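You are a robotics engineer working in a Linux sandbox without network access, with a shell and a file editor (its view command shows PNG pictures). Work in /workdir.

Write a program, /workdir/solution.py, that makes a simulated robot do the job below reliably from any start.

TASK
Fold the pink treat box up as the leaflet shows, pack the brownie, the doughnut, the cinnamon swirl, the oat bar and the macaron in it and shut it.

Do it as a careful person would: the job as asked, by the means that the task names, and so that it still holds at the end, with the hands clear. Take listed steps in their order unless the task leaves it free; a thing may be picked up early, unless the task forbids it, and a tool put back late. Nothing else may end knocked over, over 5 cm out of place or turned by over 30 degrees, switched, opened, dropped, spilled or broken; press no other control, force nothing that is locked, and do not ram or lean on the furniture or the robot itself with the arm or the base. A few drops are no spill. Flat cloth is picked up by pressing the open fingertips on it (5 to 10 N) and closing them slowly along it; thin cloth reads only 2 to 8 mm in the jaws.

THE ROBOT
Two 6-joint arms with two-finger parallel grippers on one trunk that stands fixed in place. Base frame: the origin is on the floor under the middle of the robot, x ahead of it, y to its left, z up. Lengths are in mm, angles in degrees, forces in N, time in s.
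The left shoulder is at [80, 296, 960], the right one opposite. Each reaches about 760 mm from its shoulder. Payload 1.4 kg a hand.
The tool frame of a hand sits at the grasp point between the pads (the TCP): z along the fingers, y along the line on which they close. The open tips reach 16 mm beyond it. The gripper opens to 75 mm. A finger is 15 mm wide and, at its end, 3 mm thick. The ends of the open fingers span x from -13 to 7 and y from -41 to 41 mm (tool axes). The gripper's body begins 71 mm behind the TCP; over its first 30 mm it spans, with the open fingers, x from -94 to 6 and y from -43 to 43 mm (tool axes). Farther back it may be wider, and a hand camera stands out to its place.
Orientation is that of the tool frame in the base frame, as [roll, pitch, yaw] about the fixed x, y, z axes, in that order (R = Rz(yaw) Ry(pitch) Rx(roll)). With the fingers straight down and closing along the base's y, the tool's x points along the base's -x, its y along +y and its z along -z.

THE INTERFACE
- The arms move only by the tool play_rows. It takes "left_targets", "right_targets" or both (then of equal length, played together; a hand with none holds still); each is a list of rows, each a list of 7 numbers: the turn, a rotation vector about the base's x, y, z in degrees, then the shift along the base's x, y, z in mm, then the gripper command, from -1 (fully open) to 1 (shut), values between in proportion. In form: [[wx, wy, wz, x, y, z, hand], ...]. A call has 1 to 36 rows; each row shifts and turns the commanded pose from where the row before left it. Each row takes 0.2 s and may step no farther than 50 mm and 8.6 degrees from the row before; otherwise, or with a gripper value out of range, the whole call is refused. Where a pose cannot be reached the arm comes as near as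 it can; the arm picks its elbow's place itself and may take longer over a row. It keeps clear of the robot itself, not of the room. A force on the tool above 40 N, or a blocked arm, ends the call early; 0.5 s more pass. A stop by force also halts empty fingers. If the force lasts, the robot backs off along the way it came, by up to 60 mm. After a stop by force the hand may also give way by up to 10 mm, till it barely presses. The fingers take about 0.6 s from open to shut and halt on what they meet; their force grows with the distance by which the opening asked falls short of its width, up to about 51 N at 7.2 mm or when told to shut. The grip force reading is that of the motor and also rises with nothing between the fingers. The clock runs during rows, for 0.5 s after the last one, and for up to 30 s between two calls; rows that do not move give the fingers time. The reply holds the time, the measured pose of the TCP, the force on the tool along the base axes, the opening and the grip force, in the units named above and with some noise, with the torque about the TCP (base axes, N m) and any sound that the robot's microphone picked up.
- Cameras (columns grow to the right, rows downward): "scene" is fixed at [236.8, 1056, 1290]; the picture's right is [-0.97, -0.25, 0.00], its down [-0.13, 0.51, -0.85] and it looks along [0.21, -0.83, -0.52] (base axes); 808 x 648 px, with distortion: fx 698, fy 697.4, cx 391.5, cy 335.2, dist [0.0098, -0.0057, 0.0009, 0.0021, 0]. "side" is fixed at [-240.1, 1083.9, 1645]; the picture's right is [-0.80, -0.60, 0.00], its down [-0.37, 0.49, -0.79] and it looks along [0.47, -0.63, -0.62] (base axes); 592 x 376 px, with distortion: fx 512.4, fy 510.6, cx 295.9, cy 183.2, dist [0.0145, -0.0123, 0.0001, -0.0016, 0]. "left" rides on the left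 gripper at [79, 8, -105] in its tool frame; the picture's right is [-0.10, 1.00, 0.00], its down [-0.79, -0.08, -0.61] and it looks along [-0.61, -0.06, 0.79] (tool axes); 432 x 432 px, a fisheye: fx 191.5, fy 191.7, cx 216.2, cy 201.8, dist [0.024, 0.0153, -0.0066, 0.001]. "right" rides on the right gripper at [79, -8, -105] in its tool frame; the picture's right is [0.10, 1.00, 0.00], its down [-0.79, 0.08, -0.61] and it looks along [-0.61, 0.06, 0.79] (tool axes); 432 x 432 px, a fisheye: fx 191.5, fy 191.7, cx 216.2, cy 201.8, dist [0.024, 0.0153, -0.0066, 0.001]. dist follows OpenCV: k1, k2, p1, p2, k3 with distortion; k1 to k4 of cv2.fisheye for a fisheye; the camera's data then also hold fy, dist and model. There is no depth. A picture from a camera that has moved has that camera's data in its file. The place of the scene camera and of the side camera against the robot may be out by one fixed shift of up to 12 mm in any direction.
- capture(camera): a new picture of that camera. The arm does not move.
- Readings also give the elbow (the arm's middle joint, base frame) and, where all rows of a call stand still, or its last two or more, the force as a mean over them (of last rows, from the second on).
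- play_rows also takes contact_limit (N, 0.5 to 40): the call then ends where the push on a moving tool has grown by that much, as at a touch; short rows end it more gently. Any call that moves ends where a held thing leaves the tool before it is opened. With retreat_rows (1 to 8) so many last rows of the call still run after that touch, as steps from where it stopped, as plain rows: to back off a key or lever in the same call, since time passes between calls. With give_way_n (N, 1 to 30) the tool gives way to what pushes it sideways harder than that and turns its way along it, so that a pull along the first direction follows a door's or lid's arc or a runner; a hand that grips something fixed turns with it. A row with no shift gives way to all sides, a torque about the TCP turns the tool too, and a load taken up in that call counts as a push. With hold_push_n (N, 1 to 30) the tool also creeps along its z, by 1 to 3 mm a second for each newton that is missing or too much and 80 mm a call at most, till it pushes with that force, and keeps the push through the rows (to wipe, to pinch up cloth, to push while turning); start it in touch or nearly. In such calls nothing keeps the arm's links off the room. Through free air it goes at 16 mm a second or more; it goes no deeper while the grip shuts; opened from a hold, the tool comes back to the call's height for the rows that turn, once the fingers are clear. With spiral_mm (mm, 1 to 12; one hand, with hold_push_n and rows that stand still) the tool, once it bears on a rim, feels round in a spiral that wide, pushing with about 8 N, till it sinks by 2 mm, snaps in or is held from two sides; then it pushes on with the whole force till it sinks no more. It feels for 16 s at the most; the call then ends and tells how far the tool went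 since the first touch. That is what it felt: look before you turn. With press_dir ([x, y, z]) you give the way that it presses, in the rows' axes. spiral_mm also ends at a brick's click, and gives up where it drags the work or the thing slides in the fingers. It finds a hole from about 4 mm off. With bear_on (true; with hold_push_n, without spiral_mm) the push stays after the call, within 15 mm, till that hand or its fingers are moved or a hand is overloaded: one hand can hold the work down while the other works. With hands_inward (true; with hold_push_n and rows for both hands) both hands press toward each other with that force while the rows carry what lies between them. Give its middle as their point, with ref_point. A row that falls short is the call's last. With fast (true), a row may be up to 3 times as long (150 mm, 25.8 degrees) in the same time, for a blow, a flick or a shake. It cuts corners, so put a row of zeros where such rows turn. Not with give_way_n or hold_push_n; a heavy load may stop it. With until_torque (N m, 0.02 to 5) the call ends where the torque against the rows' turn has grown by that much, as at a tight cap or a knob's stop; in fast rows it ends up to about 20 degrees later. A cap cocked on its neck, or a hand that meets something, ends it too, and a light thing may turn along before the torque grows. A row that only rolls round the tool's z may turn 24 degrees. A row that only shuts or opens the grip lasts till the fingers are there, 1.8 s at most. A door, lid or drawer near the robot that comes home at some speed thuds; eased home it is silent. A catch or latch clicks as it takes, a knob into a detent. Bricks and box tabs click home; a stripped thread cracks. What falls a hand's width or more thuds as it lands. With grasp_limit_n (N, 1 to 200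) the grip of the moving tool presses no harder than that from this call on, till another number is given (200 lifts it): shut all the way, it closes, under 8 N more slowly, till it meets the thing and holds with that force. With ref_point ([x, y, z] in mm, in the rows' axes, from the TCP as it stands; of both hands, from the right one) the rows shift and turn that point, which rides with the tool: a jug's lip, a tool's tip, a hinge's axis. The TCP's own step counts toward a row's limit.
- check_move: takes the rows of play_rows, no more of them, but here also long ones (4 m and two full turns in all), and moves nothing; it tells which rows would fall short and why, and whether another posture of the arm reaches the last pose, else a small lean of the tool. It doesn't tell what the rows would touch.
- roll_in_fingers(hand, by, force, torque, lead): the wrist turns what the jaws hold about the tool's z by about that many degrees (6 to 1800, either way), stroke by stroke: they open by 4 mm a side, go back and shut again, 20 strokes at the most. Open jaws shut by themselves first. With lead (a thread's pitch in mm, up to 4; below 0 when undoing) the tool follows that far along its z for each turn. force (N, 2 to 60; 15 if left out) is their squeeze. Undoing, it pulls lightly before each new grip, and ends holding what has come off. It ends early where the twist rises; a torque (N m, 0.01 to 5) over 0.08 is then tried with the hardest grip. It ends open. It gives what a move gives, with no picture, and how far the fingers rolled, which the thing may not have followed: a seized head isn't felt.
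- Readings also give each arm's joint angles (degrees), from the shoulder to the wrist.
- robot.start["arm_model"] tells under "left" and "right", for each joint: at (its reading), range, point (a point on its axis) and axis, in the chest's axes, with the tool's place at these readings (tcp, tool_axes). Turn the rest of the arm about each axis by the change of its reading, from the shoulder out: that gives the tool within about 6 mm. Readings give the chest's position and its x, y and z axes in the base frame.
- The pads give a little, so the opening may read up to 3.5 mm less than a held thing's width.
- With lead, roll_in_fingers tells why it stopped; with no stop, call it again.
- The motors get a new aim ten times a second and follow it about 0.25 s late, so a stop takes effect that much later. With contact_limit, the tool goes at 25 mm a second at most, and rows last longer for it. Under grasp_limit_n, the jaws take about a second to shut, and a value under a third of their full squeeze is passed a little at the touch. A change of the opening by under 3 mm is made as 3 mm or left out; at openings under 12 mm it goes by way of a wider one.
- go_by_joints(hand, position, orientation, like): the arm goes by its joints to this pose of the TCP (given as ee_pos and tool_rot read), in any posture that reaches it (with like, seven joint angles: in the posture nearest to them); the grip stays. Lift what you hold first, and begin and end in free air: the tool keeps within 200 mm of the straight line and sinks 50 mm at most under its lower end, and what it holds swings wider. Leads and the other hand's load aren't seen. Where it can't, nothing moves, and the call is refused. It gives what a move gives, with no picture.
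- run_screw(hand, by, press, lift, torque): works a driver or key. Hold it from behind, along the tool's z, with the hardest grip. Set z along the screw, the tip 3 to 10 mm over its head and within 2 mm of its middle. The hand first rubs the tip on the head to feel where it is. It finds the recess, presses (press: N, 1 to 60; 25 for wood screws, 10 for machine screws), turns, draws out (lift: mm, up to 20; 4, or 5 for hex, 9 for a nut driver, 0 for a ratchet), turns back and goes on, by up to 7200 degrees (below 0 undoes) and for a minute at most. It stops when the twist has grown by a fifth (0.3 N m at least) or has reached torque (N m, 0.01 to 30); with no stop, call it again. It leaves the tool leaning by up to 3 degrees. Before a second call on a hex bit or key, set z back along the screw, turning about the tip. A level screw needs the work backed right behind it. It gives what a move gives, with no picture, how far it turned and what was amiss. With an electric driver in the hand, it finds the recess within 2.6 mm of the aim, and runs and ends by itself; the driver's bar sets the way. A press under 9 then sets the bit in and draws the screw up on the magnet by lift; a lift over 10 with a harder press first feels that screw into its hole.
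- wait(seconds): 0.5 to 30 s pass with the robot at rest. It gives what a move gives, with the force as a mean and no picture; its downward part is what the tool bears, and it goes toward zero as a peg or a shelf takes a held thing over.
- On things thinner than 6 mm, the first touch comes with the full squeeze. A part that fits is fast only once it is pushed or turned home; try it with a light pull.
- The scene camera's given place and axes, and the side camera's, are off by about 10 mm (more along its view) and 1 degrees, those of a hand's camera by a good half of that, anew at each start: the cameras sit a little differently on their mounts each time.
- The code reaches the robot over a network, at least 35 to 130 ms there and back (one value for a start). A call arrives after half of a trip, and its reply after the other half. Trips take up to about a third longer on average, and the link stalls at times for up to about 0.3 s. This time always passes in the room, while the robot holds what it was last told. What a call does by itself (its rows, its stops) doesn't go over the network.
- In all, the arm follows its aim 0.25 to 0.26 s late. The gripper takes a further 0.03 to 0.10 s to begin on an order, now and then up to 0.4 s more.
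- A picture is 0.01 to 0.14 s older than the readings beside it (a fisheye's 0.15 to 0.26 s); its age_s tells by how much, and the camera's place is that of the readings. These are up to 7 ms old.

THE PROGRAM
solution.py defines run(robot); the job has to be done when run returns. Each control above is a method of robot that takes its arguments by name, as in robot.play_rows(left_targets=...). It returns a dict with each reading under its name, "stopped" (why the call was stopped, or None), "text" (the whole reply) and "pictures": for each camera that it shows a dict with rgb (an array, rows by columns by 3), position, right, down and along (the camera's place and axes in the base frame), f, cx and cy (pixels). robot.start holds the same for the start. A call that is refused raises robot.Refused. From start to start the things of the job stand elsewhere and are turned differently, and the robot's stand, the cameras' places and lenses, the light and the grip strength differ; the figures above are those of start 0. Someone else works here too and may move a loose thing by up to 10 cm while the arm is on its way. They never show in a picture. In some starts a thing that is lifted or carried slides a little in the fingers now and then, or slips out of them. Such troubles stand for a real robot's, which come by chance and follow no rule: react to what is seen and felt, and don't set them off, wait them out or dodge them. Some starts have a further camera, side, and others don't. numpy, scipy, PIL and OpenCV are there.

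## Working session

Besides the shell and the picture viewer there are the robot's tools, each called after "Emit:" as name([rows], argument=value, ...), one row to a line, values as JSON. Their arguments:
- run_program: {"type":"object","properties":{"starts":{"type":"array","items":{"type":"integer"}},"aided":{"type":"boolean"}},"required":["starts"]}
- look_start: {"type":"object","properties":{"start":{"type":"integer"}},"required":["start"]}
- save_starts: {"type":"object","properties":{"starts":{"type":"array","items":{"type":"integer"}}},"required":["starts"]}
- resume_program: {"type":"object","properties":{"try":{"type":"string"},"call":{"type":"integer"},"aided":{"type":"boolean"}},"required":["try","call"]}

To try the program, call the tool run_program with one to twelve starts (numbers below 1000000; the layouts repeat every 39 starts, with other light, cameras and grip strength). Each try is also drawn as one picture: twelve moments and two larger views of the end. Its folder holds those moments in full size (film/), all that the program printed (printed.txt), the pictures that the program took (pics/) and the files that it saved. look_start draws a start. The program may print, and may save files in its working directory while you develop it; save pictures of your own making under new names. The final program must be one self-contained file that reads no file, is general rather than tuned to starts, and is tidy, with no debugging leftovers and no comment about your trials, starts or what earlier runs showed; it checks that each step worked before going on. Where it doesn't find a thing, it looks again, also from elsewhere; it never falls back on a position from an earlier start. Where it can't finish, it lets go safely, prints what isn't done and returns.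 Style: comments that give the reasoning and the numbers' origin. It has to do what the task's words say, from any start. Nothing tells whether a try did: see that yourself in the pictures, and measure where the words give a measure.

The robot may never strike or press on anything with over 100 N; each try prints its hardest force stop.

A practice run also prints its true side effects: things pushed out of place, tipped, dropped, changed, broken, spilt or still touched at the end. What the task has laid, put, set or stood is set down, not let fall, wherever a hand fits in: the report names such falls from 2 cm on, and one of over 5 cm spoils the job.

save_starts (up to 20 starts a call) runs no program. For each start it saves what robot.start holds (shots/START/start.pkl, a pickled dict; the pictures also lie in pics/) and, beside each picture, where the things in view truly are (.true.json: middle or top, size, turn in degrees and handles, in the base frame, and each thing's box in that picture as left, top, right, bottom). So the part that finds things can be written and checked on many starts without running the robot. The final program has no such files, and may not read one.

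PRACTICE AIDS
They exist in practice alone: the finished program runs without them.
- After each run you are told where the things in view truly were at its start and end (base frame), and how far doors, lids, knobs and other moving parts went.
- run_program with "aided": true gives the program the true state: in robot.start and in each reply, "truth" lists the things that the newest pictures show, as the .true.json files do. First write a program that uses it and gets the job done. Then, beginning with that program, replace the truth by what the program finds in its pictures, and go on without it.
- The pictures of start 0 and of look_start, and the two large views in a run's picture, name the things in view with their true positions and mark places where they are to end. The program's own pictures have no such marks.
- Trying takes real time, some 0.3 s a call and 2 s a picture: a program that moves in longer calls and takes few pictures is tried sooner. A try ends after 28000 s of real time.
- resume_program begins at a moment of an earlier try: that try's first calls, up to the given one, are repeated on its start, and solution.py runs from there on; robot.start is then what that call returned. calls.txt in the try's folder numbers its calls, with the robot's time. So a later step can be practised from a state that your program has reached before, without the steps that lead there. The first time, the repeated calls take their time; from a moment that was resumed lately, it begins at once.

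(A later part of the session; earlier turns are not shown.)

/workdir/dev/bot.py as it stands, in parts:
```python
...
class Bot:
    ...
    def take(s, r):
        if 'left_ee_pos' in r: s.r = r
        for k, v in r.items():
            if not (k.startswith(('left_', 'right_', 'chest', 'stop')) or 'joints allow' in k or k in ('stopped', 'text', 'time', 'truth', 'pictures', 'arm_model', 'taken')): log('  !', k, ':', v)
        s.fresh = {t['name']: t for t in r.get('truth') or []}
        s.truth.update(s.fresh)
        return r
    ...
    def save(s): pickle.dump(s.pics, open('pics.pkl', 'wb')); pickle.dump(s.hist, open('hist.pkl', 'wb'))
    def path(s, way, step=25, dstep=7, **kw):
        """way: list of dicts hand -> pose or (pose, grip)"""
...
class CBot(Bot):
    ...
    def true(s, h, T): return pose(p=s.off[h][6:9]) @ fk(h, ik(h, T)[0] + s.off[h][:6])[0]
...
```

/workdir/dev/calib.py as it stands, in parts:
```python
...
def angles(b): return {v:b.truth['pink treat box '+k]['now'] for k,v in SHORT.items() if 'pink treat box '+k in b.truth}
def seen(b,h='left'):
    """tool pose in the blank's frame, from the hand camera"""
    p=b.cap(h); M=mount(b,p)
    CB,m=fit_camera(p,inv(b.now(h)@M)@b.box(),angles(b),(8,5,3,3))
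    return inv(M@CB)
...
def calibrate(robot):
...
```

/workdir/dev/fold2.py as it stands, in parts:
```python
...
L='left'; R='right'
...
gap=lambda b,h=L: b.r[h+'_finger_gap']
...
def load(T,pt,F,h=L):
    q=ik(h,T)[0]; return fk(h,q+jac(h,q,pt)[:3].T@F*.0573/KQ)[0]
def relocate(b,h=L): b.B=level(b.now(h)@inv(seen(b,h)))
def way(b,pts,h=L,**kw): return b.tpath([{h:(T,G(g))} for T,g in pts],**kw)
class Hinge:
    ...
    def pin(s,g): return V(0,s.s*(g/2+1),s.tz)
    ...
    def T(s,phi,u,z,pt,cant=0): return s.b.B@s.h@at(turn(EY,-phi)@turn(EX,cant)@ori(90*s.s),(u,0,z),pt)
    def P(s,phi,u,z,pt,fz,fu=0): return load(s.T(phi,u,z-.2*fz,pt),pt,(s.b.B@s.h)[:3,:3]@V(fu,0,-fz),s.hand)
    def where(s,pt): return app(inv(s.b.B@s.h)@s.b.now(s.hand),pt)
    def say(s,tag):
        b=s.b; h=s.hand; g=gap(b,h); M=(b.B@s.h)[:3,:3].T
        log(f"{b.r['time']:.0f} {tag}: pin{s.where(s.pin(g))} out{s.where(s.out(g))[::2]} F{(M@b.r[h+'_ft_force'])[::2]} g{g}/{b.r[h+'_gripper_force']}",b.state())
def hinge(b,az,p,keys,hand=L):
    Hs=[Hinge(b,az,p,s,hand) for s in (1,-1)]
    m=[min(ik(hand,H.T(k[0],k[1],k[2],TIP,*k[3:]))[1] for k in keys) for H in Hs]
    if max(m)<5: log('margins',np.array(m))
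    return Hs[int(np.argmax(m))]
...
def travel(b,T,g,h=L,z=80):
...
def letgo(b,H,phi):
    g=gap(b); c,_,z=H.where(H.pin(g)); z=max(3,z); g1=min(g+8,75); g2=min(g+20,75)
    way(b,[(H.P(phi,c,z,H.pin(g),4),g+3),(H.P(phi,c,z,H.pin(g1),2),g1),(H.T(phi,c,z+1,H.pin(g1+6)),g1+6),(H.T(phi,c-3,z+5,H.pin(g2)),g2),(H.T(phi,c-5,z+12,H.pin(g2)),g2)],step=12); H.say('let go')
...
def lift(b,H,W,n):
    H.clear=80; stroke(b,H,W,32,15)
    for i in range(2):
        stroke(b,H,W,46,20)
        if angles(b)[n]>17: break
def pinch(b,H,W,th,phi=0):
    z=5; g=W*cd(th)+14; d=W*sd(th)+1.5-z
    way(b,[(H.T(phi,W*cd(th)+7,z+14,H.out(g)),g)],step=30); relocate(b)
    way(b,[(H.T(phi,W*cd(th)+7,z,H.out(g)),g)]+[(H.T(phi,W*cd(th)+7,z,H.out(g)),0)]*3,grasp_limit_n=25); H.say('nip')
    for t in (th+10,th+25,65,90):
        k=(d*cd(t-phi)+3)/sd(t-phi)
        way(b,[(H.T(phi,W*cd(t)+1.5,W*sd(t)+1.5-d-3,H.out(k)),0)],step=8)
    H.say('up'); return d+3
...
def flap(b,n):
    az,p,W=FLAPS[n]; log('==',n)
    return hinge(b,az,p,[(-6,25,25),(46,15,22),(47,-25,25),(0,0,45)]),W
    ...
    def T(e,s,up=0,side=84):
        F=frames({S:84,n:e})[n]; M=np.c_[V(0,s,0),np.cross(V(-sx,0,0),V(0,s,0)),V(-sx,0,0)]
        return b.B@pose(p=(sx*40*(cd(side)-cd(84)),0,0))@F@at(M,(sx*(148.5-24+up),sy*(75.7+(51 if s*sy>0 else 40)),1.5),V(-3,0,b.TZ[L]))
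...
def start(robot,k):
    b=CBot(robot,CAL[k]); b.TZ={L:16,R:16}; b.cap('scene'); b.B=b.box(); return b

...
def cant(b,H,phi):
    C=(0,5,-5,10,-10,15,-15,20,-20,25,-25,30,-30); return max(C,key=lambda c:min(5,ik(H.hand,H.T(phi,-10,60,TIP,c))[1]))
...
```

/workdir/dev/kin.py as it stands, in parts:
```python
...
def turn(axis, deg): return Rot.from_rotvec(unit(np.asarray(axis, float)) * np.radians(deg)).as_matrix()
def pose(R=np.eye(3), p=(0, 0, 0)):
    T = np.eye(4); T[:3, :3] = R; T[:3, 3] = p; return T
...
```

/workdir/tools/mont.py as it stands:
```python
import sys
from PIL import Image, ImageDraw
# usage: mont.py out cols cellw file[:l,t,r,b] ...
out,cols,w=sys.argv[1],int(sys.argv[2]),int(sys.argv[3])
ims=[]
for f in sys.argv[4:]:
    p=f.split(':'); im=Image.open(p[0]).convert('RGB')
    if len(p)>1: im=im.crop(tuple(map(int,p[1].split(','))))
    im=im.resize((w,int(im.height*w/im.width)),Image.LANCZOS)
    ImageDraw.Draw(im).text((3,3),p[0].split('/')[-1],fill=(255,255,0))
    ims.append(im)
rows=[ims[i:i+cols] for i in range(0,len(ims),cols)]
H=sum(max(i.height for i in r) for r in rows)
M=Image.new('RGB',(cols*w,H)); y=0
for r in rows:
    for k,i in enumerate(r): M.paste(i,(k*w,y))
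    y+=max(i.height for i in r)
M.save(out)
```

```bash
cd /workdir; cat dev/cam.py dev/calib.py tools/last.sh solution.py; cat runs/047_start1/log.txt | cut -c1-260 | tail -40; ls runs/047_start1 runs/047_start1/pics
```

```text
from kin import *
import cv2
def cam_pose(p):
    R = np.c_[p['right'], p['down'], p['along']]
    u, _, vt = np.linalg.svd(R)
    return pose(u @ vt, p['position'])
def project(p, P):
    """camera-frame points -> pixels"""
    P = np.asarray(P, float); x, y, z = P[..., 0], P[..., 1], P[..., 2]; k = p['dist']
    if p['model'] == 'fisheye':
        r = np.hypot(x, y) + 1e-9; t = np.arctan2(r, z); t2 = t * t
        s = t * (1 + t2 * (k[0] + t2 * (k[1] + t2 * (k[2] + t2 * k[3])))) / r
        a, b = x * s, y * s
    else:
        z = np.maximum(z, 1); x, y = x / z, y / z; r2 = np.minimum(x * x + y * y, 2)
        s = 1 + r2 * (k[0] + r2 * (k[1] + r2 * k[4]))
        a = x * s + 2 * k[2] * x * y + k[3] * (r2 + 2 * x * x); b = y * s + k[2] * (r2 + 2 * y * y) + 2 * k[3] * x * y
    return np.stack([p['cx'] + p['f'] * a, p['cy'] + p['fy'] * b], -1)
def rays(p, uv):
    uv = np.asarray(uv, float).reshape(-1, 1, 2); K = np.array([[p['f'], 0, p['cx']], [0, p['fy'], p['cy']], [0, 0, 1]])
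    n = (cv2.fisheye.undistortPoints if p['model'] == 'fisheye' else cv2.undistortPoints)(uv, K, np.asarray(p['dist'], float))[:, 0]
    d = np.c_[n, np.ones(len(n))]; return d / np.linalg.norm(d, axis=1, keepdims=True)
def rectify(p, CB, x0, x1, y0, y1, z, s=1.):
    """CB: frame -> camera. picture: x to the right, y up"""
    X, Y = np.meshgrid(np.arange(x0, x1, 1 / s), np.arange(y1, y0, -1 / s))
    uv = project(p, app(CB, np.stack([X, Y, X * 0 + z], -1))).astype(np.float32)
    return cv2.remap(p['rgb'], uv[..., 0], uv[..., 1], cv2.INTER_CUBIC)
def true_box(p):
    b = p['truth']['pink treat box']; return pose(turn(EZ, b['yaw']), V(b['centre'][0], b['centre'][1], 740))
def save(f, im): cv2.imwrite(f, np.ascontiguousarray(im[..., ::-1]) if im.ndim == 3 else im)
from model import *
from bot import *
from scipy.optimize import least_squares
def solve_cal(h, pics):
    D=[]
    for p in pics:
        B=true_box(p); CB,m=fit_camera(p,inv(cam_pose(p))@B,{})
        D.append((ik(h,p['meas'][h])[0],B@inv(CB),inv(p['meas'][h])@cam_pose(p)))
    def res(x):
        o=[]
        for q,C,M in D:
            Cp=pose(p=x[6:9])@fk(h,q+x[:6])[0]@pose(p=x[9:12])@M@twist(np.r_[x[12:15],0,0,0])
            o+=[*(rotvec(C[:3,:3]@Cp[:3,:3].T)/.3),*(C[:3,3]-Cp[:3,3])]
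        return np.r_[o,x/V(1,1,1,3,3,3,8,8,8,5,5,5,.5,.5,.5)]
    r=least_squares(res,np.zeros(15),loss='soft_l1')
    return r.x, r.fun[:-15].reshape(-1,6), np.sqrt(np.diag(np.linalg.inv(r.jac.T@r.jac)))
def mount(b,p):
    h=p['cam']; x=b.off[h]
    return pose(p=x[9:12])@inv(p['meas'][h])@cam_pose(p)@twist(np.r_[x[12:15],0,0,0])
def angles(b): return {v:b.truth['pink treat box '+k]['now'] for k,v in SHORT.items() if 'pink treat box '+k in b.truth}
def seen(b,h='left'):
    """tool pose in the blank's frame, from the hand camera"""
    p=b.cap(h); M=mount(b,p)
    CB,m=fit_camera(p,inv(b.now(h)@M)@b.box(),angles(b),(8,5,3,3))
    return inv(M@CB)
def level(T,z=740): return pose(turn(EZ,np.degrees(np.arctan2(T[1,0],T[0,0]))),V(T[0,3],T[1,3],z))
def calibrate(robot):
    b=Bot(robot); C=pose(p=b.box()[:3,3])
    for yaw,lean,tw,p in [(0,0,0,(-20,30,150)),(80,0,0,(0,-40,110)),(80,30,0,(40,40,80)),(0,30,90,(0,120,80)),(0,30,-90,(0,-50,80)),(-80,25,180,(-20,60,90)),(-90,25,0,(60,80,80)),(-90,0,0,(0,20,50))]:
        b.go('left',C@at(ori(yaw,lean,tw),p),step=40); b.take(robot.wait(seconds=.5)); b.cap('left')
    b.go('left',at(ori(0),(330,420,950)),step=40); home=b.cmd['right']
    for yaw,lean,tw,p in [(50,0,0,(-40,-230,130)),(110,0,0,(0,-220,110)),(60,25,60,(0,-120,110)),(100,25,0,(30,-190,90)),(10,25,130,(-70,-130,90)),(60,35,60,(-40,-40,40))]:
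        b.go('right',C@at(ori(yaw,lean,tw),p),step=40); b.take(robot.wait(seconds=.5)); b.cap('right')
    b.go('right',home,step=40); cal={}
    for h in MOUNT:
        cal[h],e,s=solve_cal(h,[p for p in b.pics if p['cam']==h]); log(h,cal[h].round(2).tolist(),np.abs(e).max(0))
    b.__class__=CBot; b.off=cal
    return b
#!/bin/bash
# print log of last run; montage of the last N pictures matching filter: last.sh N width filter
cd /workdir; d=$(ls -d runs/* | tail -1); cut -c1-220 $d/log.txt | uniq -w 8; tail -5 $d/printed.txt; n=${1:-1}; python3 tools/mont.py out/a.png $(( n>4 ? 4 : n )) ${2:-640} $(ls $d/pics/*${3:-scene}*.png | tail -$n)
import sys; sys.path.insert(0,'/workdir/dev')
from fold2 import *
def run(robot):
    b=start(robot,1)
    away(b); roll(b); b.save()
279.8 pin: l p[382.  248.5 755.8] e[ -6.7 -14.3  15.5] r[-4.9  2.7  1.5] F[-1.1  1.4 21.4] g0.0 | box 381,231,741,2,t0 FW=0 LFE=77 RFE=79 LBE=79 RBE=79 LS=80 RS=80 
margins [  2.4 -19.6]
288 under: pin[78.1 -0.2 28.3] out[78.9 27.8] F[5.5 1.8] g0.0/44.3 box 381,231,741,2,t0 FW=2 WT=12 IW=46 RFE=79 LBE=79 RBE=79 LS=80 RS=80
290 arc: pin[  0.3   0.5 100.1] out[ 1.2 99.5] F[4.5 0.9] g0.0/44.4 box 381,231,741,2,t0 FW=70 WT=9 IW=36 RFE=84 LBE=79 RBE=79 LS=76 RS=77
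292 roll 135 -15,90: pin[-15.4   0.7  95.1] out[-14.6  94.6] F[4.7 3.3] g0.0/44.4 box 381,231,741,2,t0 FW=75 WT=11 IW=43 RFE=86 LBE=79 RBE=79 LS=76 RS=77
293 roll 155 -22,77: pin[-28.    1.9  85.1] out[-8.5 77.1] F[3.3 3.8] g20.1/0.5 box 381,231,741,2,t0 FW=84 WT=13 IW=48 LFE=88 RFE=88 LBE=79 RBE=79 RS=77
294 roll 175 -26,64: pin[-38.8   3.2  74.5] out[20.6 60.2] F[-1.3  4.9] g60.1/0.6 box 381,231,741,2,t0 FW=90 WT=10 IW=64 LFE=90 RFE=90 LBE=79 RBE=79 RS=77
296 roll 195 -27,51: pin[-39.6   3.8  63.7] out[31.5 59.9] F[2.5 7. ] g70.2/0.6 box 381,231,741,2,t0 FW=89 WT=8 IW=82 LFE=90 RFE=90 LBE=79 RBE=79 RS=78
299 press 174: pin[-39.7  -1.5  53.4] out[26.7 53.7] F[-0.6  7.7] g65.4/0.8 box 381,231,741,2,t0 FW=89 WT=9 IW=94 LFE=90 RFE=90 LBE=79 RBE=79 RS=80
302 press 190: pin[-36.3  -1.2  44.1] out[30.2 44.9] F[-1.9  9.6] g65.5/1.5 box 381,231,741,2,t0 FW=90 WT=12 IW=104 LFE=90 RFE=90 LBE=79 RBE=79 RS=81
305 press 205: pin[-30.8   0.7  36.8] out[31.  37.8] F[-1.1 10.3] g60.8/1.5 box 381,231,741,2,t0 FW=90 WT=17 IW=111 LFE=90 RFE=90 LBE=79 RBE=79 RS=83
308 press 219: pin[-24.9   1.6  29.9] out[32.2 31.3] F[-2.8 10.2] g56.1/1.2 box 381,231,741,2,t0 FW=89 WT=26 IW=114 LFE=90 RFE=90 LBE=79 RBE=79 RS=85
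311 press 233: pin[-19.1   2.   24.8] out[31.4 25.5] F[-5.   7.1] g49.5/2.4 box 381,230,741,2,t0 FW=90 WT=35 IW=117 LFE=90 RFE=90 LBE=79 RBE=79 RS=86
314 shut 28: pin[-24.3   0.8  24.4] out[ 4.5 24.4] F[3.7 2.7] g27.8/2.3 box 381,228,741,2,t0 FW=90 WT=29 IW=123 LFE=90 RFE=90 LBE=79 RBE=79 RS=86
316 shut 18: pin[-14.4   2.3  22.6] out[ 5.4 22.7] F[-0.7  6.2] g18.8/6.3 box 381,228,741,2,t0 FW=90 WT=40 IW=123 LFE=90 RFE=90 LBE=79 RBE=79 RS=87
319 shut 8: pin[-4.8  1.6 21.1] out[ 4.6 21.3] F[-0.9  3.8] g8.4/35.6 box 381,228,741,2,t0 FW=90 WT=57 IW=122 LFE=90 RFE=90 LBE=79 RBE=79 RS=88
320 shut 0: pin[-4.   2.5 21. ] out[ 5.2 21.1] F[-2.1  5.4] g8.2/35.1 box 381,228,741,2,t0 FW=90 WT=58 IW=121 LFE=90 RFE=90 LBE=79 RBE=79 RS=88
323 off: pin[-26.9  -2.2  70.1] out[25.2 61.3] F[-0.9 -9.6] g51.8/14.6 box 377,224,744,1,t2 FW=69 WT=12 IW=93 LFE=85 RFE=85 LBE=79 RBE=79 RS=81 BW=2
runs/047_start1:
calls.txt
film
film.png
hist.pkl
log.txt
pics
pics.pkl
printed.txt
solution.py

runs/047_start1/pics:
169_scene.json
169_scene.png
170_scene.json
170_scene.png
172_left.json
172_left.png
175_right.json
175_right.png
189_scene.json
189_scene.png
194_scene.json
194_scene.png
195_left.json
195_left.png
197_scene.json
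197_scene.png
```

View /workdir/start0/pics/000_scene.png

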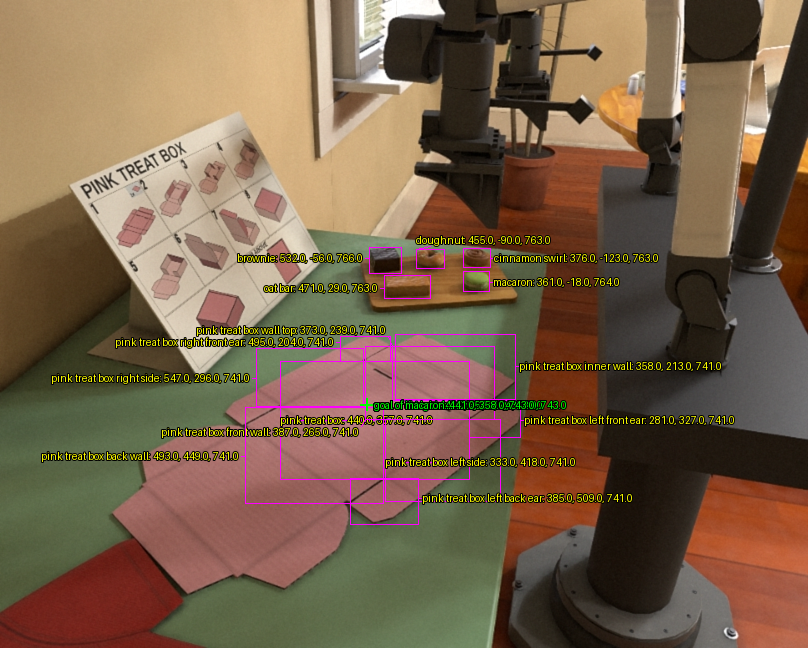

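```bash
cd /workdir; python3 - <<'E'
import re,ast
src=open('dev/fold2.py').read(); t=ast.parse(src); L=src.split('\n')
last={}
for n in t.body:
    if isinstance(n,(ast.FunctionDef,ast.ClassDef)): last[n.name]=n
out=[];seen=set()
for n in t.body:
    nm=getattr(n,'name',None)
    if nm and (last[nm] is not n or nm in('front','front2','pin_side','seat','roll','overfold','side','flatten')): continue
    if n.lineno in seen: continue
    seen.add(n.lineno); out+=L[n.lineno-1:n.end_lineno]
open('dev/fold3.py','w').write('\n'.join(out)+'''
def overfold(b,H,W,d,top,phi=0,hold=6):
    pt=V(0,0,H.tz+W-d); c=H.where(pt)[0]
    way(b,[(H.T(x,c,1.5,pt),0) for x in np.linspace(phi,top-90,9)]); H.say('over')
    if hold: b.take(b.robot.wait(seconds=hold))
    way(b,[(H.T(x,c,2,pt),0) for x in np.linspace(top-90,-3,8)]+[(H.T(-3,c,2,pt),40)]*2+[(H.T(-3,c,35,pt),40)],dstep=8.4,grasp_limit_n=200); H.say('free')
def side(b,n):
    H,W=flap(b,n); lift(b,H,W,n)
    d=pinch(b,H,W,angles(b)[n]); overfold(b,H,W,d,136)
def stroke2(b,H,W,top,n,f=20,g=75):
    o=H.out(g)
    travel(b,H.T(-6,W+5,25,o),g,z=H.clear); relocate(b); H.clear=30
    way(b,[(H.T(-6,W+5,4,o),g),(H.T(-6,W+5,-.7,o),g),(H.T(-6,W-6,-.7,o),g)],step=6)
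    u=H.where(o)[0]; b.B=b.B@H.h@pose(p=(min(0,u-W+.5),0,0))@inv(H.h)
    way(b,[(H.P(-3.5,W-1,0,o,f*k,-3),g) for k in (.3,.7,1)],step=6)
    c=H.where(H.pin(g))[0]
    way(b,[(H.P(-2.5,c+1,3,H.pin(g-3),f,-6),g-25)]*3,dstep=2,grasp_limit_n=n); H.say('bite')
    p=H.pin(gap(b)); c=H.where(p)[0]
    way(b,[(H.P(x,c,3,p,f*(1-max(0,x-30)/50),-6),g-25) for x in np.arange(0,top+1,3.5)],dstep=5); H.say('top')
    letgo(b,H,top)
''')
E
cat > solution.py <<'E'
import sys; sys.path.insert(0,'/workdir/dev')
from fold3 import *
def run(robot):
    t=time.time(); log(time.ctime())
    b=calibrate(robot); b.TZ={L:16,R:16}; b.B=b.box()
    H,W=flap(b,'WT'); H.clear=80
    stroke2(b,H,W,35,10); stroke2(b,H,W,46,10); b.cap('scene'); b.save(); log(time.ctime())
E
python3 - <<'E'
import json,glob
for k in range(39):
    f=glob.glob(f'/workdir/shots/{k}/pics/*scene.true.json') or glob.glob(f'/workdir/shots/{k}/*scene*.true.json')
    d=json.load(open(f[0])); d=d if isinstance(d,list) else d.get('things',d)
    b=[t for t in d if t['name']=='pink treat box'][0]; print(k,[round(x) for x in b['centre'][:2]],round(b['yaw']),end='; ')
E
grep -n "bite\|top\|==" runs/039_start1/log.txt | head -6 | cut -c1-200
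```

```text
0 [440, 357] -30; 1 [395, 230] -2; 2 [512, 190] 34; 3 [379, 255] 37; 4 [385, 275] 0; 5 [437, 215] -10; 6 [454, 242] 27; 7 [416, 268] 38; 8 [469, 239] 18; 9 [522, 224] -35; 10 [435, 113] 4; 11 [429, 221] -16; 12 [364, 143] 14; 13 [366, 211] -17; 14 [338, 264] -8; 15 [401, 345] 36; 16 [436, 225] 3; 17 [428, 274] -22; 18 [505, 288] 33; 19 [461, 262] 19; 20 [465, 209] -27; 21 [437, 117] 7; 22 [447, 167] -4; 23 [324, 129] -12; 24 [351, 296] 15; 25 [336, 146] 11; 26 [437, 150] -21; 27 [365, 169] -7; 28 [431, 120] -28; 29 [403, 165] 7; 30 [471, 225] -14; 31 [431, 155] 10; 32 [381, 223] -14; 33 [400, 278] 7; 34 [470, 197] -5; 35 [408, 330] 10; 36 [472, 172] 12; 37 [347, 326] -4; 38 [504, 83] 2; 1:== RS
2:11 bite: pin[-7.6 -1.1  0.2] out[51.3 -2.4] F[ 1.7 20.3] g58.0/14.7 box 396,230,741,-2,t0 RS=1
3:13 top: pin[-4.5 -0.7  0.1] out[31.1 21.6] F[-2.7 17.3] g40.6/0.1 box 395,230,741,-2,t0 RS=7
5:24 bite: pin[-10.6  -1.   -0.9] out[49.2 -3.5] F[ 4.4 21. ] g58.9/17.1 box 394,231,741,-2,t0 RS=8
6:27 top: pin[-3.2 -0.2  7.3] out[26.9 38.9] F[3.5 7.7] g42.6/8.4 box 388,231,741,-2,t0 RS=53
18:== LS
```

Emit:
run_program(starts=[1,4,33,16], aided=true)

```text
start 1: the program ran to its end; ended at 85 s after 59 calls; force stops 0; side effects: none; picture: runs/050_start1/film.png
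truly, at the start (base frame, mm): pink treat box middle [395.0, 230.0, 741.0], turned -2.0 degrees; brownie middle [275.0, -77.0, 766.0], turned -86.0 degrees; pink treat box inside top [395.0, 232.0, 743.0], turned -2.0 degrees; doughnut middle [359.0, -76.0, 763.0], turned -90.0 degrees; cinnamon swirl middle [445.0, -76.0, 763.0], turned -50.0 degrees; oat bar middle [299.0, -180.0, 763.0], turned -3.0 degrees; macaron middle [419.0, -179.0, 764.0], turned -90.0 degrees; pink treat box front wall middle [391.0, 124.0, 741.0], turned to -0.0 degrees (shut 90.0, open 0.0); pink treat box wall top middle [390.0, 95.0, 741.0], turned to -0.0 degrees (shut 90.0, open 0.0); pink treat box left front ear middle [268.0, 130.0, 741.0], turned to -0.0 degrees (shut 90.0, open 0.0); pink treat box left side middle [272.0, 235.0, 741.0], turned to 0.0 degrees (shut 90.0, open 0.0); pink treat box inner wall middle [389.0, 65.0, 741.0], turned to -0.0 degrees (shut 90.0, open 0.0); pink treat box right front ear middle [514.0, 120.0, 741.0], turned to -0.0 degrees (shut 90.0, open 0.0); pink treat box right side middle [518.0, 225.0, 741.0], turned to 0.0 degrees (shut 90.0, open 0.0); pink treat box back wall middle [400.0, 336.0, 741.0], turned to -0.0 degrees (shut 90.0, open 0.0); pink treat box left back ear middle [277.0, 340.0, 741.0], turned to 0.0 degrees (shut 90.0, open 0.0)
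truly, at the end (base frame, mm): pink treat box middle [395.0, 244.0, 742.0], turned -2.0 degrees; brownie middle [275.0, -77.0, 766.0], turned -86.0 degrees; pink treat box inside top [395.0, 246.0, 743.0], turned -2.0 degrees; doughnut middle [359.0, -76.0, 763.0], turned -90.0 degrees; cinnamon swirl middle [445.0, -76.0, 763.0], turned -50.0 degrees; oat bar middle [299.0, -180.0, 763.0], turned -3.0 degrees; macaron middle [419.0, -179.0, 764.0], turned -90.0 degrees; pink treat box inner wall middle [390.0, 80.0, 749.0], turned to 14.2 degrees (shut 90.0, open 0.0); pink treat box wall top middle [391.0, 108.0, 742.0], turned to 2.5 degrees (shut 90.0, open 0.0); pink treat box front wall middle [392.0, 138.0, 742.0], turned to -0.0 degrees (shut 90.0, open 0.0); pink treat box left front ear middle [269.0, 143.0, 742.0], turned to 0.1 degrees (shut 90.0, open 0.0); pink treat box right front ear middle [515.0, 135.0, 742.0], turned to 0.1 degrees (shut 90.0, open 0.0); pink treat box left side middle [272.0, 248.0, 742.0], turned to 0.0 degrees (shut 90.0, open 0.0); pink treat box right side middle [518.0, 240.0, 742.0], turned to 0.0 degrees (shut 90.0, open 0.0); serving board middle [358.0, -132.0, 746.0], turned -90.0 degrees; pink treat box back wall middle [398.0, 350.0, 742.0], turned to -0.0 degrees (shut 90.0, open 0.0)
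truly, parts that move: pink treat box front wall turns from 90 (shut) to 0 (open) degrees: -0 at the start, -0.1 to -0 on the way, -0 at the end; pink treat box wall top turns from 90 (shut) to 0 (open) degrees: -0 at the start, -0 to 16.4 on the way, 2.5 at the end; pink treat box left front ear turns from 90 (shut) to 0 (open) degrees: -0 at the start, -0 to 0.1 on the way, 0.1 at the end; pink treat box left side turns from 90 (shut) to 0 (open) degrees: 0 at the start, 0 to 0 on the way, 0 at the end; pink treat box inner wall turns from 90 (shut) to 0 (open) degrees: -0 at the start, -0 to 39.1 on the way, 14.2 at the end; pink treat box right front ear turns from 90 (shut) to 0 (open) degrees: -0 at the start, -0 to 0.1 on the way, 0.1 at the end; pink treat box right side turns from 90 (shut) to 0 (open) degrees: 0 at the start, 0 to 0 on the way, 0 at the end; pink treat box back wall turns from 90 (shut) to 0 (open) degrees: -0 at the start, -0.1 to -0 on the way, -0 at the end

start 4: the program ran to its end; ended at 88 s after 59 calls; force stops 0; side effects: none; picture: runs/050_start4/film.png
truly, at the start (base frame, mm): pink treat box middle [385.0, 275.0, 741.0], turned 0.0 degrees; brownie middle [514.0, -98.0, 766.0], turned 85.0 degrees; pink treat box inside top [385.0, 277.0, 743.0], turned 0.0 degrees; doughnut middle [430.0, -85.0, 763.0], turned 82.0 degrees; cinnamon swirl middle [346.0, -73.0, 763.0], turned 121.0 degrees; oat bar middle [506.0, 8.0, 763.0], turned 168.0 degrees; macaron middle [388.0, 25.0, 764.0], turned 81.0 degrees; pink treat box left front ear middle [262.0, 170.0, 741.0], turned to -0.0 degrees (shut 90.0, open 0.0); pink treat box front wall middle [385.0, 169.0, 741.0], turned to -0.0 degrees (shut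 90.0, open 0.0); pink treat box wall top middle [385.0, 139.0, 741.0], turned to -0.0 degrees (shut 90.0, open 0.0); pink treat box inner wall middle [385.0, 110.0, 741.0], turned to -0.0 degrees (shut 90.0, open 0.0); pink treat box left side middle [262.0, 275.0, 741.0], turned to 0.0 degrees (shut 90.0, open 0.0); pink treat box right front ear middle [508.0, 170.0, 741.0], turned to -0.0 degrees (shut 90.0, open 0.0); pink treat box left back ear middle [262.0, 380.0, 741.0], turned to 0.0 degrees (shut 90.0, open 0.0); serving board middle [440.0, -31.0, 746.0], turned 81.0 degrees; pink treat box back wall middle [385.0, 381.0, 741.0], turned to -0.0 degrees (shut 90.0, open 0.0)
truly, at the end (base frame, mm): pink treat box middle [385.0, 288.0, 742.0], turned 0.0 degrees; brownie middle [514.0, -98.0, 766.0], turned 86.0 degrees; pink treat box inside top [385.0, 290.0, 743.0], turned 0.0 degrees; doughnut middle [430.0, -85.0, 763.0], turned 82.0 degrees; cinnamon swirl middle [346.0, -73.0, 763.0], turned 122.0 degrees; oat bar middle [506.0, 8.0, 763.0], turned 169.0 degrees; macaron middle [388.0, 25.0, 764.0], turned 82.0 degrees; pink treat box inner wall middle [386.0, 124.0, 751.0], turned to 13.5 degrees (shut 90.0, open 0.0); pink treat box wall top middle [386.0, 152.0, 742.0], turned to 6.2 degrees (shut 90.0, open 0.0); pink treat box front wall middle [386.0, 182.0, 742.0], turned to -0.1 degrees (shut 90.0, open 0.0); pink treat box left front ear middle [263.0, 182.0, 742.0], turned to 0.1 degrees (shut 90.0, open 0.0); pink treat box right front ear middle [509.0, 184.0, 742.0], turned to 0.1 degrees (shut 90.0, open 0.0); serving board middle [440.0, -31.0, 746.0], turned 82.0 degrees; pink treat box left side middle [262.0, 287.0, 742.0],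 turned to 0.0 degrees (shut 90.0, open 0.0); pink treat box right side middle [508.0, 289.0, 742.0], turned to 0.0 degrees (shut 90.0, open 0.0); pink treat box back wall middle [384.0, 394.0, 742.0], turned to 0.0 degrees (shut 90.0, open 0.0)
truly, parts that move: pink treat box left front ear turns from 90 (shut) to 0 (open) degrees: -0 at the start, -0 to 0.1 on the way, 0.1 at the end; pink treat box front wall turns from 90 (shut) to 0 (open) degrees: -0 at the start, -0.1 to -0 on the way, -0.1 at the end; pink treat box wall top turns from 90 (shut) to 0 (open) degrees: -0 at the start, -0 to 21.8 on the way, 6.2 at the end; pink treat box inner wall turns from 90 (shut) to 0 (open) degrees: -0 at the start, -0.1 to 37.4 on the way, 13.5 at the end; pink treat box left side turns from 90 (shut) to 0 (open) degrees: 0 at the start, 0 to 0 on the way, 0 at the end; pink treat box right front ear turns from 90 (shut) to 0 (open) degrees: -0 at the start, -0 to 0.1 on the way, 0.1 at the end; pink treat box left back ear turns from 90 (shut) to 0 (open) degrees: 0 at the start, 0 to 0 on the way, 0 at the end; pink treat box back wall turns from 90 (shut) to 0 (open) degrees: -0 at the start, -0 to -0 on the way, 0 at the end

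start 33: the program ran to its end; ended at 78 s after 59 calls; force stops 0; side effects: none; picture: runs/050_start33/film.png
truly, at the start (base frame, mm): pink treat box middle [400.0, 278.0, 741.0], turned 7.0 degrees; brownie middle [222.0, -67.0, 766.0], turned -76.0 degrees; pink treat box inside top [400.0, 280.0, 743.0], turned 7.0 degrees; doughnut middle [305.0, -51.0, 763.0], turned -80.0 degrees; cinnamon swirl middle [389.0, -36.0, 763.0], turned -40.0 degrees; oat bar middle [263.0, -164.0, 763.0], turned 7.0 degrees; macaron middle [381.0, -142.0, 764.0], turned -80.0 degrees; pink treat box left front ear middle [292.0, 158.0, 741.0], turned to -0.0 degrees (shut 90.0, open 0.0); pink treat box wall top middle [418.0, 143.0, 741.0], turned to -0.0 degrees (shut 90.0, open 0.0); pink treat box front wall middle [414.0, 173.0, 741.0], turned to -0.0 degrees (shut 90.0, open 0.0); pink treat box inner wall middle [421.0, 114.0, 741.0], turned to -0.0 degrees (shut 90.0, open 0.0); pink treat box left side middle [278.0, 262.0, 741.0], turned to 0.0 degrees (shut 90.0, open 0.0); serving board middle [313.0, -106.0, 746.0], turned -80.0 degrees; pink treat box right front ear middle [536.0, 189.0, 741.0], turned to -0.0 degrees (shut 90.0, open 0.0); pink treat box left back ear middle [265.0, 366.0, 741.0], turned to 0.0 degrees (shut 90.0, open 0.0); pink treat box back wall middle [387.0, 383.0, 741.0], turned to -0.0 degrees (shut 90.0, open 0.0)
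truly, at the end (base frame, mm): pink treat box middle [397.0, 298.0, 742.0], turned 7.0 degrees; brownie middle [222.0, -67.0, 766.0], turned -76.0 degrees; pink treat box inside top [397.0, 299.0, 743.0], turned 7.0 degrees; doughnut middle [305.0, -51.0, 763.0], turned -80.0 degrees; cinnamon swirl middle [389.0, -36.0, 763.0], turned -40.0 degrees; oat bar middle [263.0, -164.0, 763.0], turned 7.0 degrees; macaron middle [381.0, -142.0, 764.0], turned -80.0 degrees; pink treat box inner wall middle [418.0, 135.0, 749.0], turned to 16.2 degrees (shut 90.0, open 0.0); pink treat box wall top middle [414.0, 163.0, 742.0], turned to 0.2 degrees (shut 90.0, open 0.0); pink treat box front wall middle [411.0, 193.0, 742.0], turned to -0.0 degrees (shut 90.0, open 0.0); pink treat box left front ear middle [289.0, 178.0, 742.0], turned to 0.1 degrees (shut 90.0, open 0.0); pink treat box right front ear middle [533.0, 209.0, 742.0], turned to 0.2 degrees (shut 90.0, open 0.0); pink treat box left side middle [275.0, 282.0, 742.0], turned to 0.1 degrees (shut 90.0, open 0.0); pink treat box right side middle [519.0, 313.0, 742.0], turned to 0.0 degrees (shut 90.0, open 0.0); pink treat box back wall middle [384.0, 403.0, 741.0], turned to 0.0 degrees (shut 90.0, open 0.0); serving board middle [313.0, -106.0, 746.0], turned -80.0 degrees
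truly, parts that move: pink treat box left front ear turns from 90 (shut) to 0 (open) degrees: -0 at the start, -0 to 0.1 on the way, 0.1 at the end; pink treat box wall top turns from 90 (shut) to 0 (open) degrees: -0 at the start, -0 to 12.6 on the way, 0.2 at the end; pink treat box front wall turns from 90 (shut) to 0 (open) degrees: -0 at the start, -0 to 0.1 on the way, -0 at the end; pink treat box inner wall turns from 90 (shut) to 0 (open) degrees: -0 at the start, -0 to 43.2 on the way, 16.2 at the end; pink treat box left side turns from 90 (shut) to 0 (open) degrees: 0 at the start, 0 to 0.1 on the way, 0.1 at the end; pink treat box right front ear turns from 90 (shut) to 0 (open) degrees: -0 at the start, -0 to 0.2 on the way, 0.2 at the end; pink treat box left back ear turns from 90 (shut) to 0 (open) degrees: 0 at the start, 0 to 0 on the way, 0 at the end; pink treat box back wall turns from 90 (shut) to 0 (open) degrees: -0 at the start, -0 to -0 on the way, 0 at the end

start 16: the program ran to its end; ended at 85 s after 59 calls; force stops 1, the hardest at 40 N; side effects: none; picture: runs/050_start16/film.png
truly, at the start (base frame, mm): pink treat box middle [436.0, 225.0, 741.0], turned 3.0 degrees; brownie middle [577.0, -244.0, 766.0], turned 16.0 degrees; pink treat box inside top [436.0, 226.0, 743.0], turned 3.0 degrees; doughnut middle [559.0, -161.0, 763.0], turned 12.0 degrees; cinnamon swirl middle [541.0, -78.0, 763.0], turned 52.0 degrees; oat bar middle [673.0, -199.0, 763.0], turned 99.0 degrees; macaron middle [647.0, -82.0, 764.0], turned 12.0 degrees; pink treat box left front ear middle [319.0, 113.0, 741.0], turned to -0.0 degrees (shut 90.0, open 0.0); pink treat box left side middle [313.0, 218.0, 741.0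], turned to -0.0 degrees (shut 90.0, open 0.0); pink treat box front wall middle [442.0, 119.0, 741.0], turned to -0.0 degrees (shut 90.0, open 0.0); pink treat box wall top middle [443.0, 89.0, 741.0], turned to -0.0 degrees (shut 90.0, open 0.0); pink treat box inner wall middle [445.0, 60.0, 741.0], turned to -0.0 degrees (shut 90.0, open 0.0); pink treat box left back ear middle [308.0, 323.0, 741.0], turned to 0.0 degrees (shut 90.0, open 0.0); pink treat box back wall middle [431.0, 330.0, 741.0], turned to -0.0 degrees (shut 90.0, open 0.0); pink treat box right front ear middle [565.0, 126.0, 741.0], turned to -0.0 degrees (shut 90.0, open 0.0); pink treat box right side middle [559.0, 231.0, 741.0], turned to 0.0 degrees (shut 90.0, open 0.0)
truly, at the end (base frame, mm): pink treat box middle [437.0, 250.0, 742.0], turned 2.0 degrees; brownie middle [577.0, -244.0, 766.0], turned 16.0 degrees; pink treat box inside top [437.0, 252.0, 743.0], turned 2.0 degrees; doughnut middle [559.0, -161.0, 763.0], turned 12.0 degrees; cinnamon swirl middle [541.0, -78.0, 763.0], turned 52.0 degrees; oat bar middle [673.0, -199.0, 763.0], turned 99.0 degrees; macaron middle [647.0, -82.0, 764.0], turned 12.0 degrees; pink treat box inner wall middle [443.0, 87.0, 752.0], turned to 20.9 degrees (shut 90.0, open 0.0); pink treat box wall top middle [442.0, 114.0, 742.0], turned to 1.7 degrees (shut 90.0, open 0.0); pink treat box front wall middle [441.0, 144.0, 742.0], turned to -0.0 degrees (shut 90.0, open 0.0); pink treat box left front ear middle [318.0, 141.0, 742.0], turned to 0.1 degrees (shut 90.0, open 0.0); pink treat box right front ear middle [563.0, 149.0, 742.0], turned to 0.0 degrees (shut 90.0, open 0.0); pink treat box left side middle [314.0, 246.0, 742.0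], turned to 0.0 degrees (shut 90.0, open 0.0); pink treat box right side middle [560.0, 254.0, 742.0], turned to 0.0 degrees (shut 90.0, open 0.0); pink treat box back wall middle [433.0, 356.0, 741.0], turned to 0.0 degrees (shut 90.0, open 0.0); pink treat box left back ear middle [310.0, 351.0, 742.0], turned to 0.1 degrees (shut 90.0, open 0.0)
truly, parts that move: pink treat box left front ear turns from 90 (shut) to 0 (open) degrees: -0 at the start, -0 to 0.1 on the way, 0.1 at the end; pink treat box left side turns from 90 (shut) to 0 (open) degrees: -0 at the start, -0 to -0 on the way, 0 at the end; pink treat box front wall turns from 90 (shut) to 0 (open) degrees: -0 at the start, -0 to 0.1 on the way, -0 at the end; pink treat box wall top turns from 90 (shut) to 0 (open) degrees: -0 at the start, -0 to 13.9 on the way, 1.7 at the end; pink treat box inner wall turns from 90 (shut) to 0 (open) degrees: -0 at the start, -0 to 47.9 on the way, 20.9 at the end; pink treat box left back ear turns from 90 (shut) to 0 (open) degrees: 0 at the start, 0 to 0.1 on the way, 0.1 at the end; pink treat box back wall turns from 90 (shut) to 0 (open) degrees: -0 at the start, -0 to -0 on the way, 0 at the end; pink treat box right front ear turns from 90 (shut) to 0 (open) degrees: -0 at the start, -0 to -0 on the way, 0 at the end
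```

```bash
cd /workdir; for d in $(ls -d runs/* | tail -4); do echo $d; cut -c1-200 $d/log.txt; done
```

```text
runs/050_start1
Thu Dec 31 19:02:35 2026
  ! right hand out of reach, approached as far as the arm can : row 9 (row 9: joint 4 at its end (1 is at the shoulder); short by 7.0 mm and 7.0 degrees)
STOP 
left [-0.23, -0.18, 0.33, -0.04, 1.05, -0.88, -0.25, -0.68, 0.36, 5.2, -1.65, -4.39, 0.04, -0.09, -0.05] [1.3 1.4 1.  2.1 0.9 0.8]
right [0.78, -0.64, 0.61, -0.43, -1.24, 2.2, 3.77, -4.12, -4.65, 7.03, -4.22, -1.64, 0.12, -0.15, 0.03] [1.3 0.9 1.3 0.7 0.6 1.7]
== WT
67 bite: pin[-12.   -1.3   0.3] out[54.4 -2.3] F[ 5.5 23.2] g65.5/11.3 box 395,229,742,-2,t0 
70 top: pin[-9.   1.2  1.2] out[37.5 32.8] F[ 5.9 16.1] g55.2/6.2 box 396,233,742,-2,t0 WT=16 IW=24
72 let go: pin[-12.1  -1.2  13.7] out[49.8 57.7] F[-0.1 -1.4] g75.0/0.1 box 396,234,742,-2,t0 WT=2 IW=6
80 bite: pin[-10.7  -1.9   0.3] out[55.1 -2.5] F[ 4.6 22.2] g64.8/14.2 box 396,232,742,-2,t0 WT=2 IW=6
83 top: pin[-9.3  0.5  2.2] out[28.3 38.5] F[ 5.3 12.4] g51.3/0.0 box 395,242,742,-2,t0 WT=16 IW=39
85 let go: pin[-12.7  -1.5  15.1] out[36.8 67.5] F[ 0.4 -1. ] g71.1/0.0 box 395,244,742,-2,t0 WT=2 IW=14
Thu Dec 31 19:04:04 2026
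runs/050_start16
Thu Dec 31 19:02:34 2026
  ! right hand out of reach, approached as far as the arm can : row 5 (row 5: the arm can't take that pose from this posture; short by 7.0 mm and 6.0 degrees)
STOP 
left [-0.11, -0.13, -0.11, 2.43, -0.66, 0.74, 8.5, 4.9, -1.98, 2.53, 2.73, -5.34, 0.03, 0.32, 0.19] [1.  1.8 0.8 0.7 1.2 0.9]
right [0.36, 2.04, -0.37, 4.2, -1.36, -0.85, 16.37, -1.8, -0.05, -3.18, -1.59, -2.72, -0.1, -0.26, -0.17] [25.1 35.5 19.  18.6 14.1  6.2]
== WT
67 bite: pin[-9.2  0.6  0.2] out[55.2 -2.3] F[ 4.3 22.8] g63.4/11.5 box 438,241,741,2,t0 
70 top: pin[-7.3  1.3  0.8] out[38.6 31.8] F[ 5.7 18.2] g54.4/7.2 box 438,244,742,2,t0 WT=14 IW=25
72 let go: pin[-10.5   0.9  15.1] out[51.2 58.7] F[ 1.6 -0.9] g74.5/0.0 box 438,245,742,2,t0 WT=1 IW=7
79 bite: pin[-8.4  0.   0.1] out[55.6 -2.4] F[ 3.9 22.4] g63.0/6.7 box 438,242,742,2,t0 WT=1 IW=7
83 top: pin[-7.4  1.5  2.1] out[30. 39.] F[ 4.5 10.5] g51.5/4.6 box 438,247,742,2,t0 WT=12 IW=48
85 let go: pin[-11.   -1.1  14.4] out[39.5 67.1] F[-0.3  0. ] g72.0/0.0 box 437,250,742,2,t0 WT=2 IW=21
Thu Dec 31 19:04:04 2026
runs/050_start33
Thu Dec 31 19:02:35 2026
  ! right hand out of reach, approached as far as the arm can : row 5 (row 5: joint 4 at its end (1 is at the shoulder); short by 4.0 mm and 3.0 degrees)
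STOP 
  ! right hand out of reach, approached as far as the arm can : row 3 (row 3: joint 4 at its end (1 is at the shoulder); short by 7.0 mm and 7.0 degrees)
STOP 
left [-0.17, -0.33, 0.2, 0.72, -0.9, 1.57, 3.13, 2.09, -1.7, 0.66, -3.6, -2.79, -0.41, -0.39, -0.11] [1.2 1.1 1.1 1.7 1.3 1.1]
right [-1.2, 1.34, -0.68, 1.27, 1.47, -1.76, 5.58, -1.87, -3.85, -3.11, 6.03, -6.93, 1.12, 0.17, -0.03] [2.  3.  0.9 4.8 0.8 1.5]
== WT
61 bite: pin[-12.6  -0.4  -0.4] out[54.1 -3.3] F[ 5.7 23.5] g65.7/6.7 box 400,277,742,7,t0 
64 top: pin[-8.9  1.3  1. ] out[34.  30.1] F[ 5.2 14.2] g50.8/0.1 box 400,284,741,7,t0 IW=8
66 let go: pin[-11.8  -0.6  13.9] out[46.3 55.3] F[ 0.5 -1.3] g70.3/0.0 box 399,287,742,7,t0 IW=7
73 bite: pin[-10.9  -0.3   0.2] out[56.6 -2.7] F[ 3.8 23.4] g66.6/8.2 box 399,286,742,7,t0 IW=7
76 top: pin[-9.7  0.9  2.3] out[27.4 37.9] F[ 5.1 11.9] g50.4/4.0 box 398,297,741,7,t0 WT=13 IW=43
78 let go: pin[-12.6  -1.6  15.1] out[36.1 66.7] F[ 0.8 -1.3] g69.9/0.1 box 397,298,742,7,t0 IW=16
Thu Dec 31 19:04:01 2026
runs/050_start4
Thu Dec 31 19:02:35 2026
  ! right hand out of reach, approached as far as the arm can : row 4 (row 4: the arm can't take that pose from this posture; short by 7.0 mm and 7.0 degrees)
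STOP 
left [-0.45, -0.1, -0.22, -1.3, 1.3, -1.71, -7.56, 0.64, -0.12, -1.03, -3.6, 0.42, 0.06, 0.11, 0.11] [0.9 1.2 0.7 1.8 1.1 0.6]
right [-0.78, 1.54, -1.43, 2.51, -0.25, -2.42, 3.69, -0.45, -2.16, -7.26, -1.07, -1.26, -0.22, -0.33, -0.27] [1.2 2.8 1.8 0.8 2.9 0.8]
== WT
70 bite: pin[-12.5  -1.2   0.6] out[54.4 -2.1] F[ 6.9 21.6] g66.0/11.0 box 385,274,742,0,t0 
73 top: pin[-12.    0.4   1.2] out[39.1 36.3] F[ 5.3 19.5] g61.0/6.6 box 385,274,742,0,t0 WT=22 IW=24
75 let go: pin[-16.   -1.3  14.6] out[46.  58.6] F[ 0.  -1.1] g75.0/0.1 box 385,274,742,0,t0 WT=4 IW=6
83 bite: pin[-14.   -0.4   0.9] out[55.6 -1.8] F[ 5.7 21.9] g68.6/8.9 box 385,273,742,0,t0 WT=4 IW=6
86 top: pin[-13.5   1.6   2.3] out[24.5 38.1] F[ 5.7 10.9] g51.2/1.4 box 385,287,742,0,t0 WT=20 IW=37
88 let go: pin[-16.9   0.1  14.1] out[32.7 66.3] F[-0.2 -2. ] g71.1/0.1 box 385,288,742,0,t0 WT=6 IW=14
Thu Dec 31 19:04:09 2026
```

```bash
cd /workdir; cut -c1-150 runs/050_start16/calls.txt | sed -n '24,60p' | grep -v capture; cat > /tmp/a.py <<'E'
import sys,pickle; sys.path.insert(0,'/workdir/dev')
for p in pickle.load(open('/workdir/runs/050_start16/pics.pkl','rb')): print(p['cam'],p['r']['time'],p['truth']['pink treat box']['centre'],'pink treat box' in p['fresh'])
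E
python3 /tmp/a.py
```

```text
25 30.6 s play_rows
26 34.0 s play_rows
27 35.0 s wait
29 37.6 s play_rows
30 38.6 s wait
32 40.9 s play_rows
33 41.9 s wait
35 44.1 s play_rows
36 45.2 s wait
38 46.8 s play_rows
39 48.7 s wait
41 50.3 s play_rows
42 51.3 s wait
44 55.9 s play_rows
45 61.4 s play_rows
47 63.4 s play_rows
48 65.0 s play_rows
49 66.6 s play_rows
50 69.9 s play_rows
51 71.8 s play_rows
52 73.8 s play_rows
54 75.9 s play_rows
55 77.5 s play_rows
56 79.1 s play_rows
57 82.9 s play_rows
58 85.0 s play_rows
left 2.6 [436.0, 225.0, 741.0] True
left 6.8 [436.0, 225.0, 741.0] True
left 9.6 [436.0, 225.0, 741.0] True
left 14.1 [436.0, 225.0, 741.0] True
left 17.6 [436.0, 225.0, 741.0] True
left 21.7 [436.0, 225.0, 741.0] True
left 24.9 [436.0, 225.0, 741.0] True
left 27.4 [436.0, 225.0, 741.0] True
right 35.0 [436.0, 225.0, 741.0] True
right 38.6 [436.0, 225.0, 741.0] True
right 41.9 [436.0, 225.0, 741.0] True
right 45.2 [436.0, 225.0, 741.0] True
right 48.7 [437.0, 226.0, 741.0] True
right 51.3 [438.0, 242.0, 742.0] True
left 61.4 [438.0, 242.0, 742.0] True
left 73.8 [438.0, 245.0, 742.0] True
scene 85.0 [437.0, 250.0, 742.0] True
```

```bash
cd /workdir; cat >> dev/fold3.py <<'E'
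def toppress(b,X=85):
    H=hinge(b,-90,(0,-79),[(-35,120,5),(-35,-20,75),(0,0,15,20)],R); c=cant(b,H,0)
    way(b,[(H.T(0,-3,20,TIP,c),10.5)]*4,R); H.say('loose')
    M=turn(EY,15)@ori(-90,18,-90); p=V(-3,0,16)
    travel(b,b.B@at(M,(X,-74,75),p),0,L,90); relocate(b)
    for z,f in ((62,0),(59,4),(58,8),(57,12),(56,16),(55,20),(54,24),(53,28)):
        way(b,[(load(b.B@at(M,(X,-74,z),p),p,V(0,0,-f)),0)]*5,step=8); b.say(f'top {f}',L,b.B,p)
    b.cap('scene')
    way(b,[(b.B@at(M,(X,-74,80),p),0)]*3,step=8); H.say('off')
    for g in (14,20,30): way(b,[(H.T(0,-3,20,TIP,c),g)]*3,R); H.say('open')
    b.cap('scene'); b.cap('right')
E
cat > solution.py <<'E'
import sys; sys.path.insert(0,'/workdir/dev')
from fold3 import *
def run(robot):
    b=start(robot,1); b.strict=1
    toppress(b); b.save()
E
```

```text
(no output)
```

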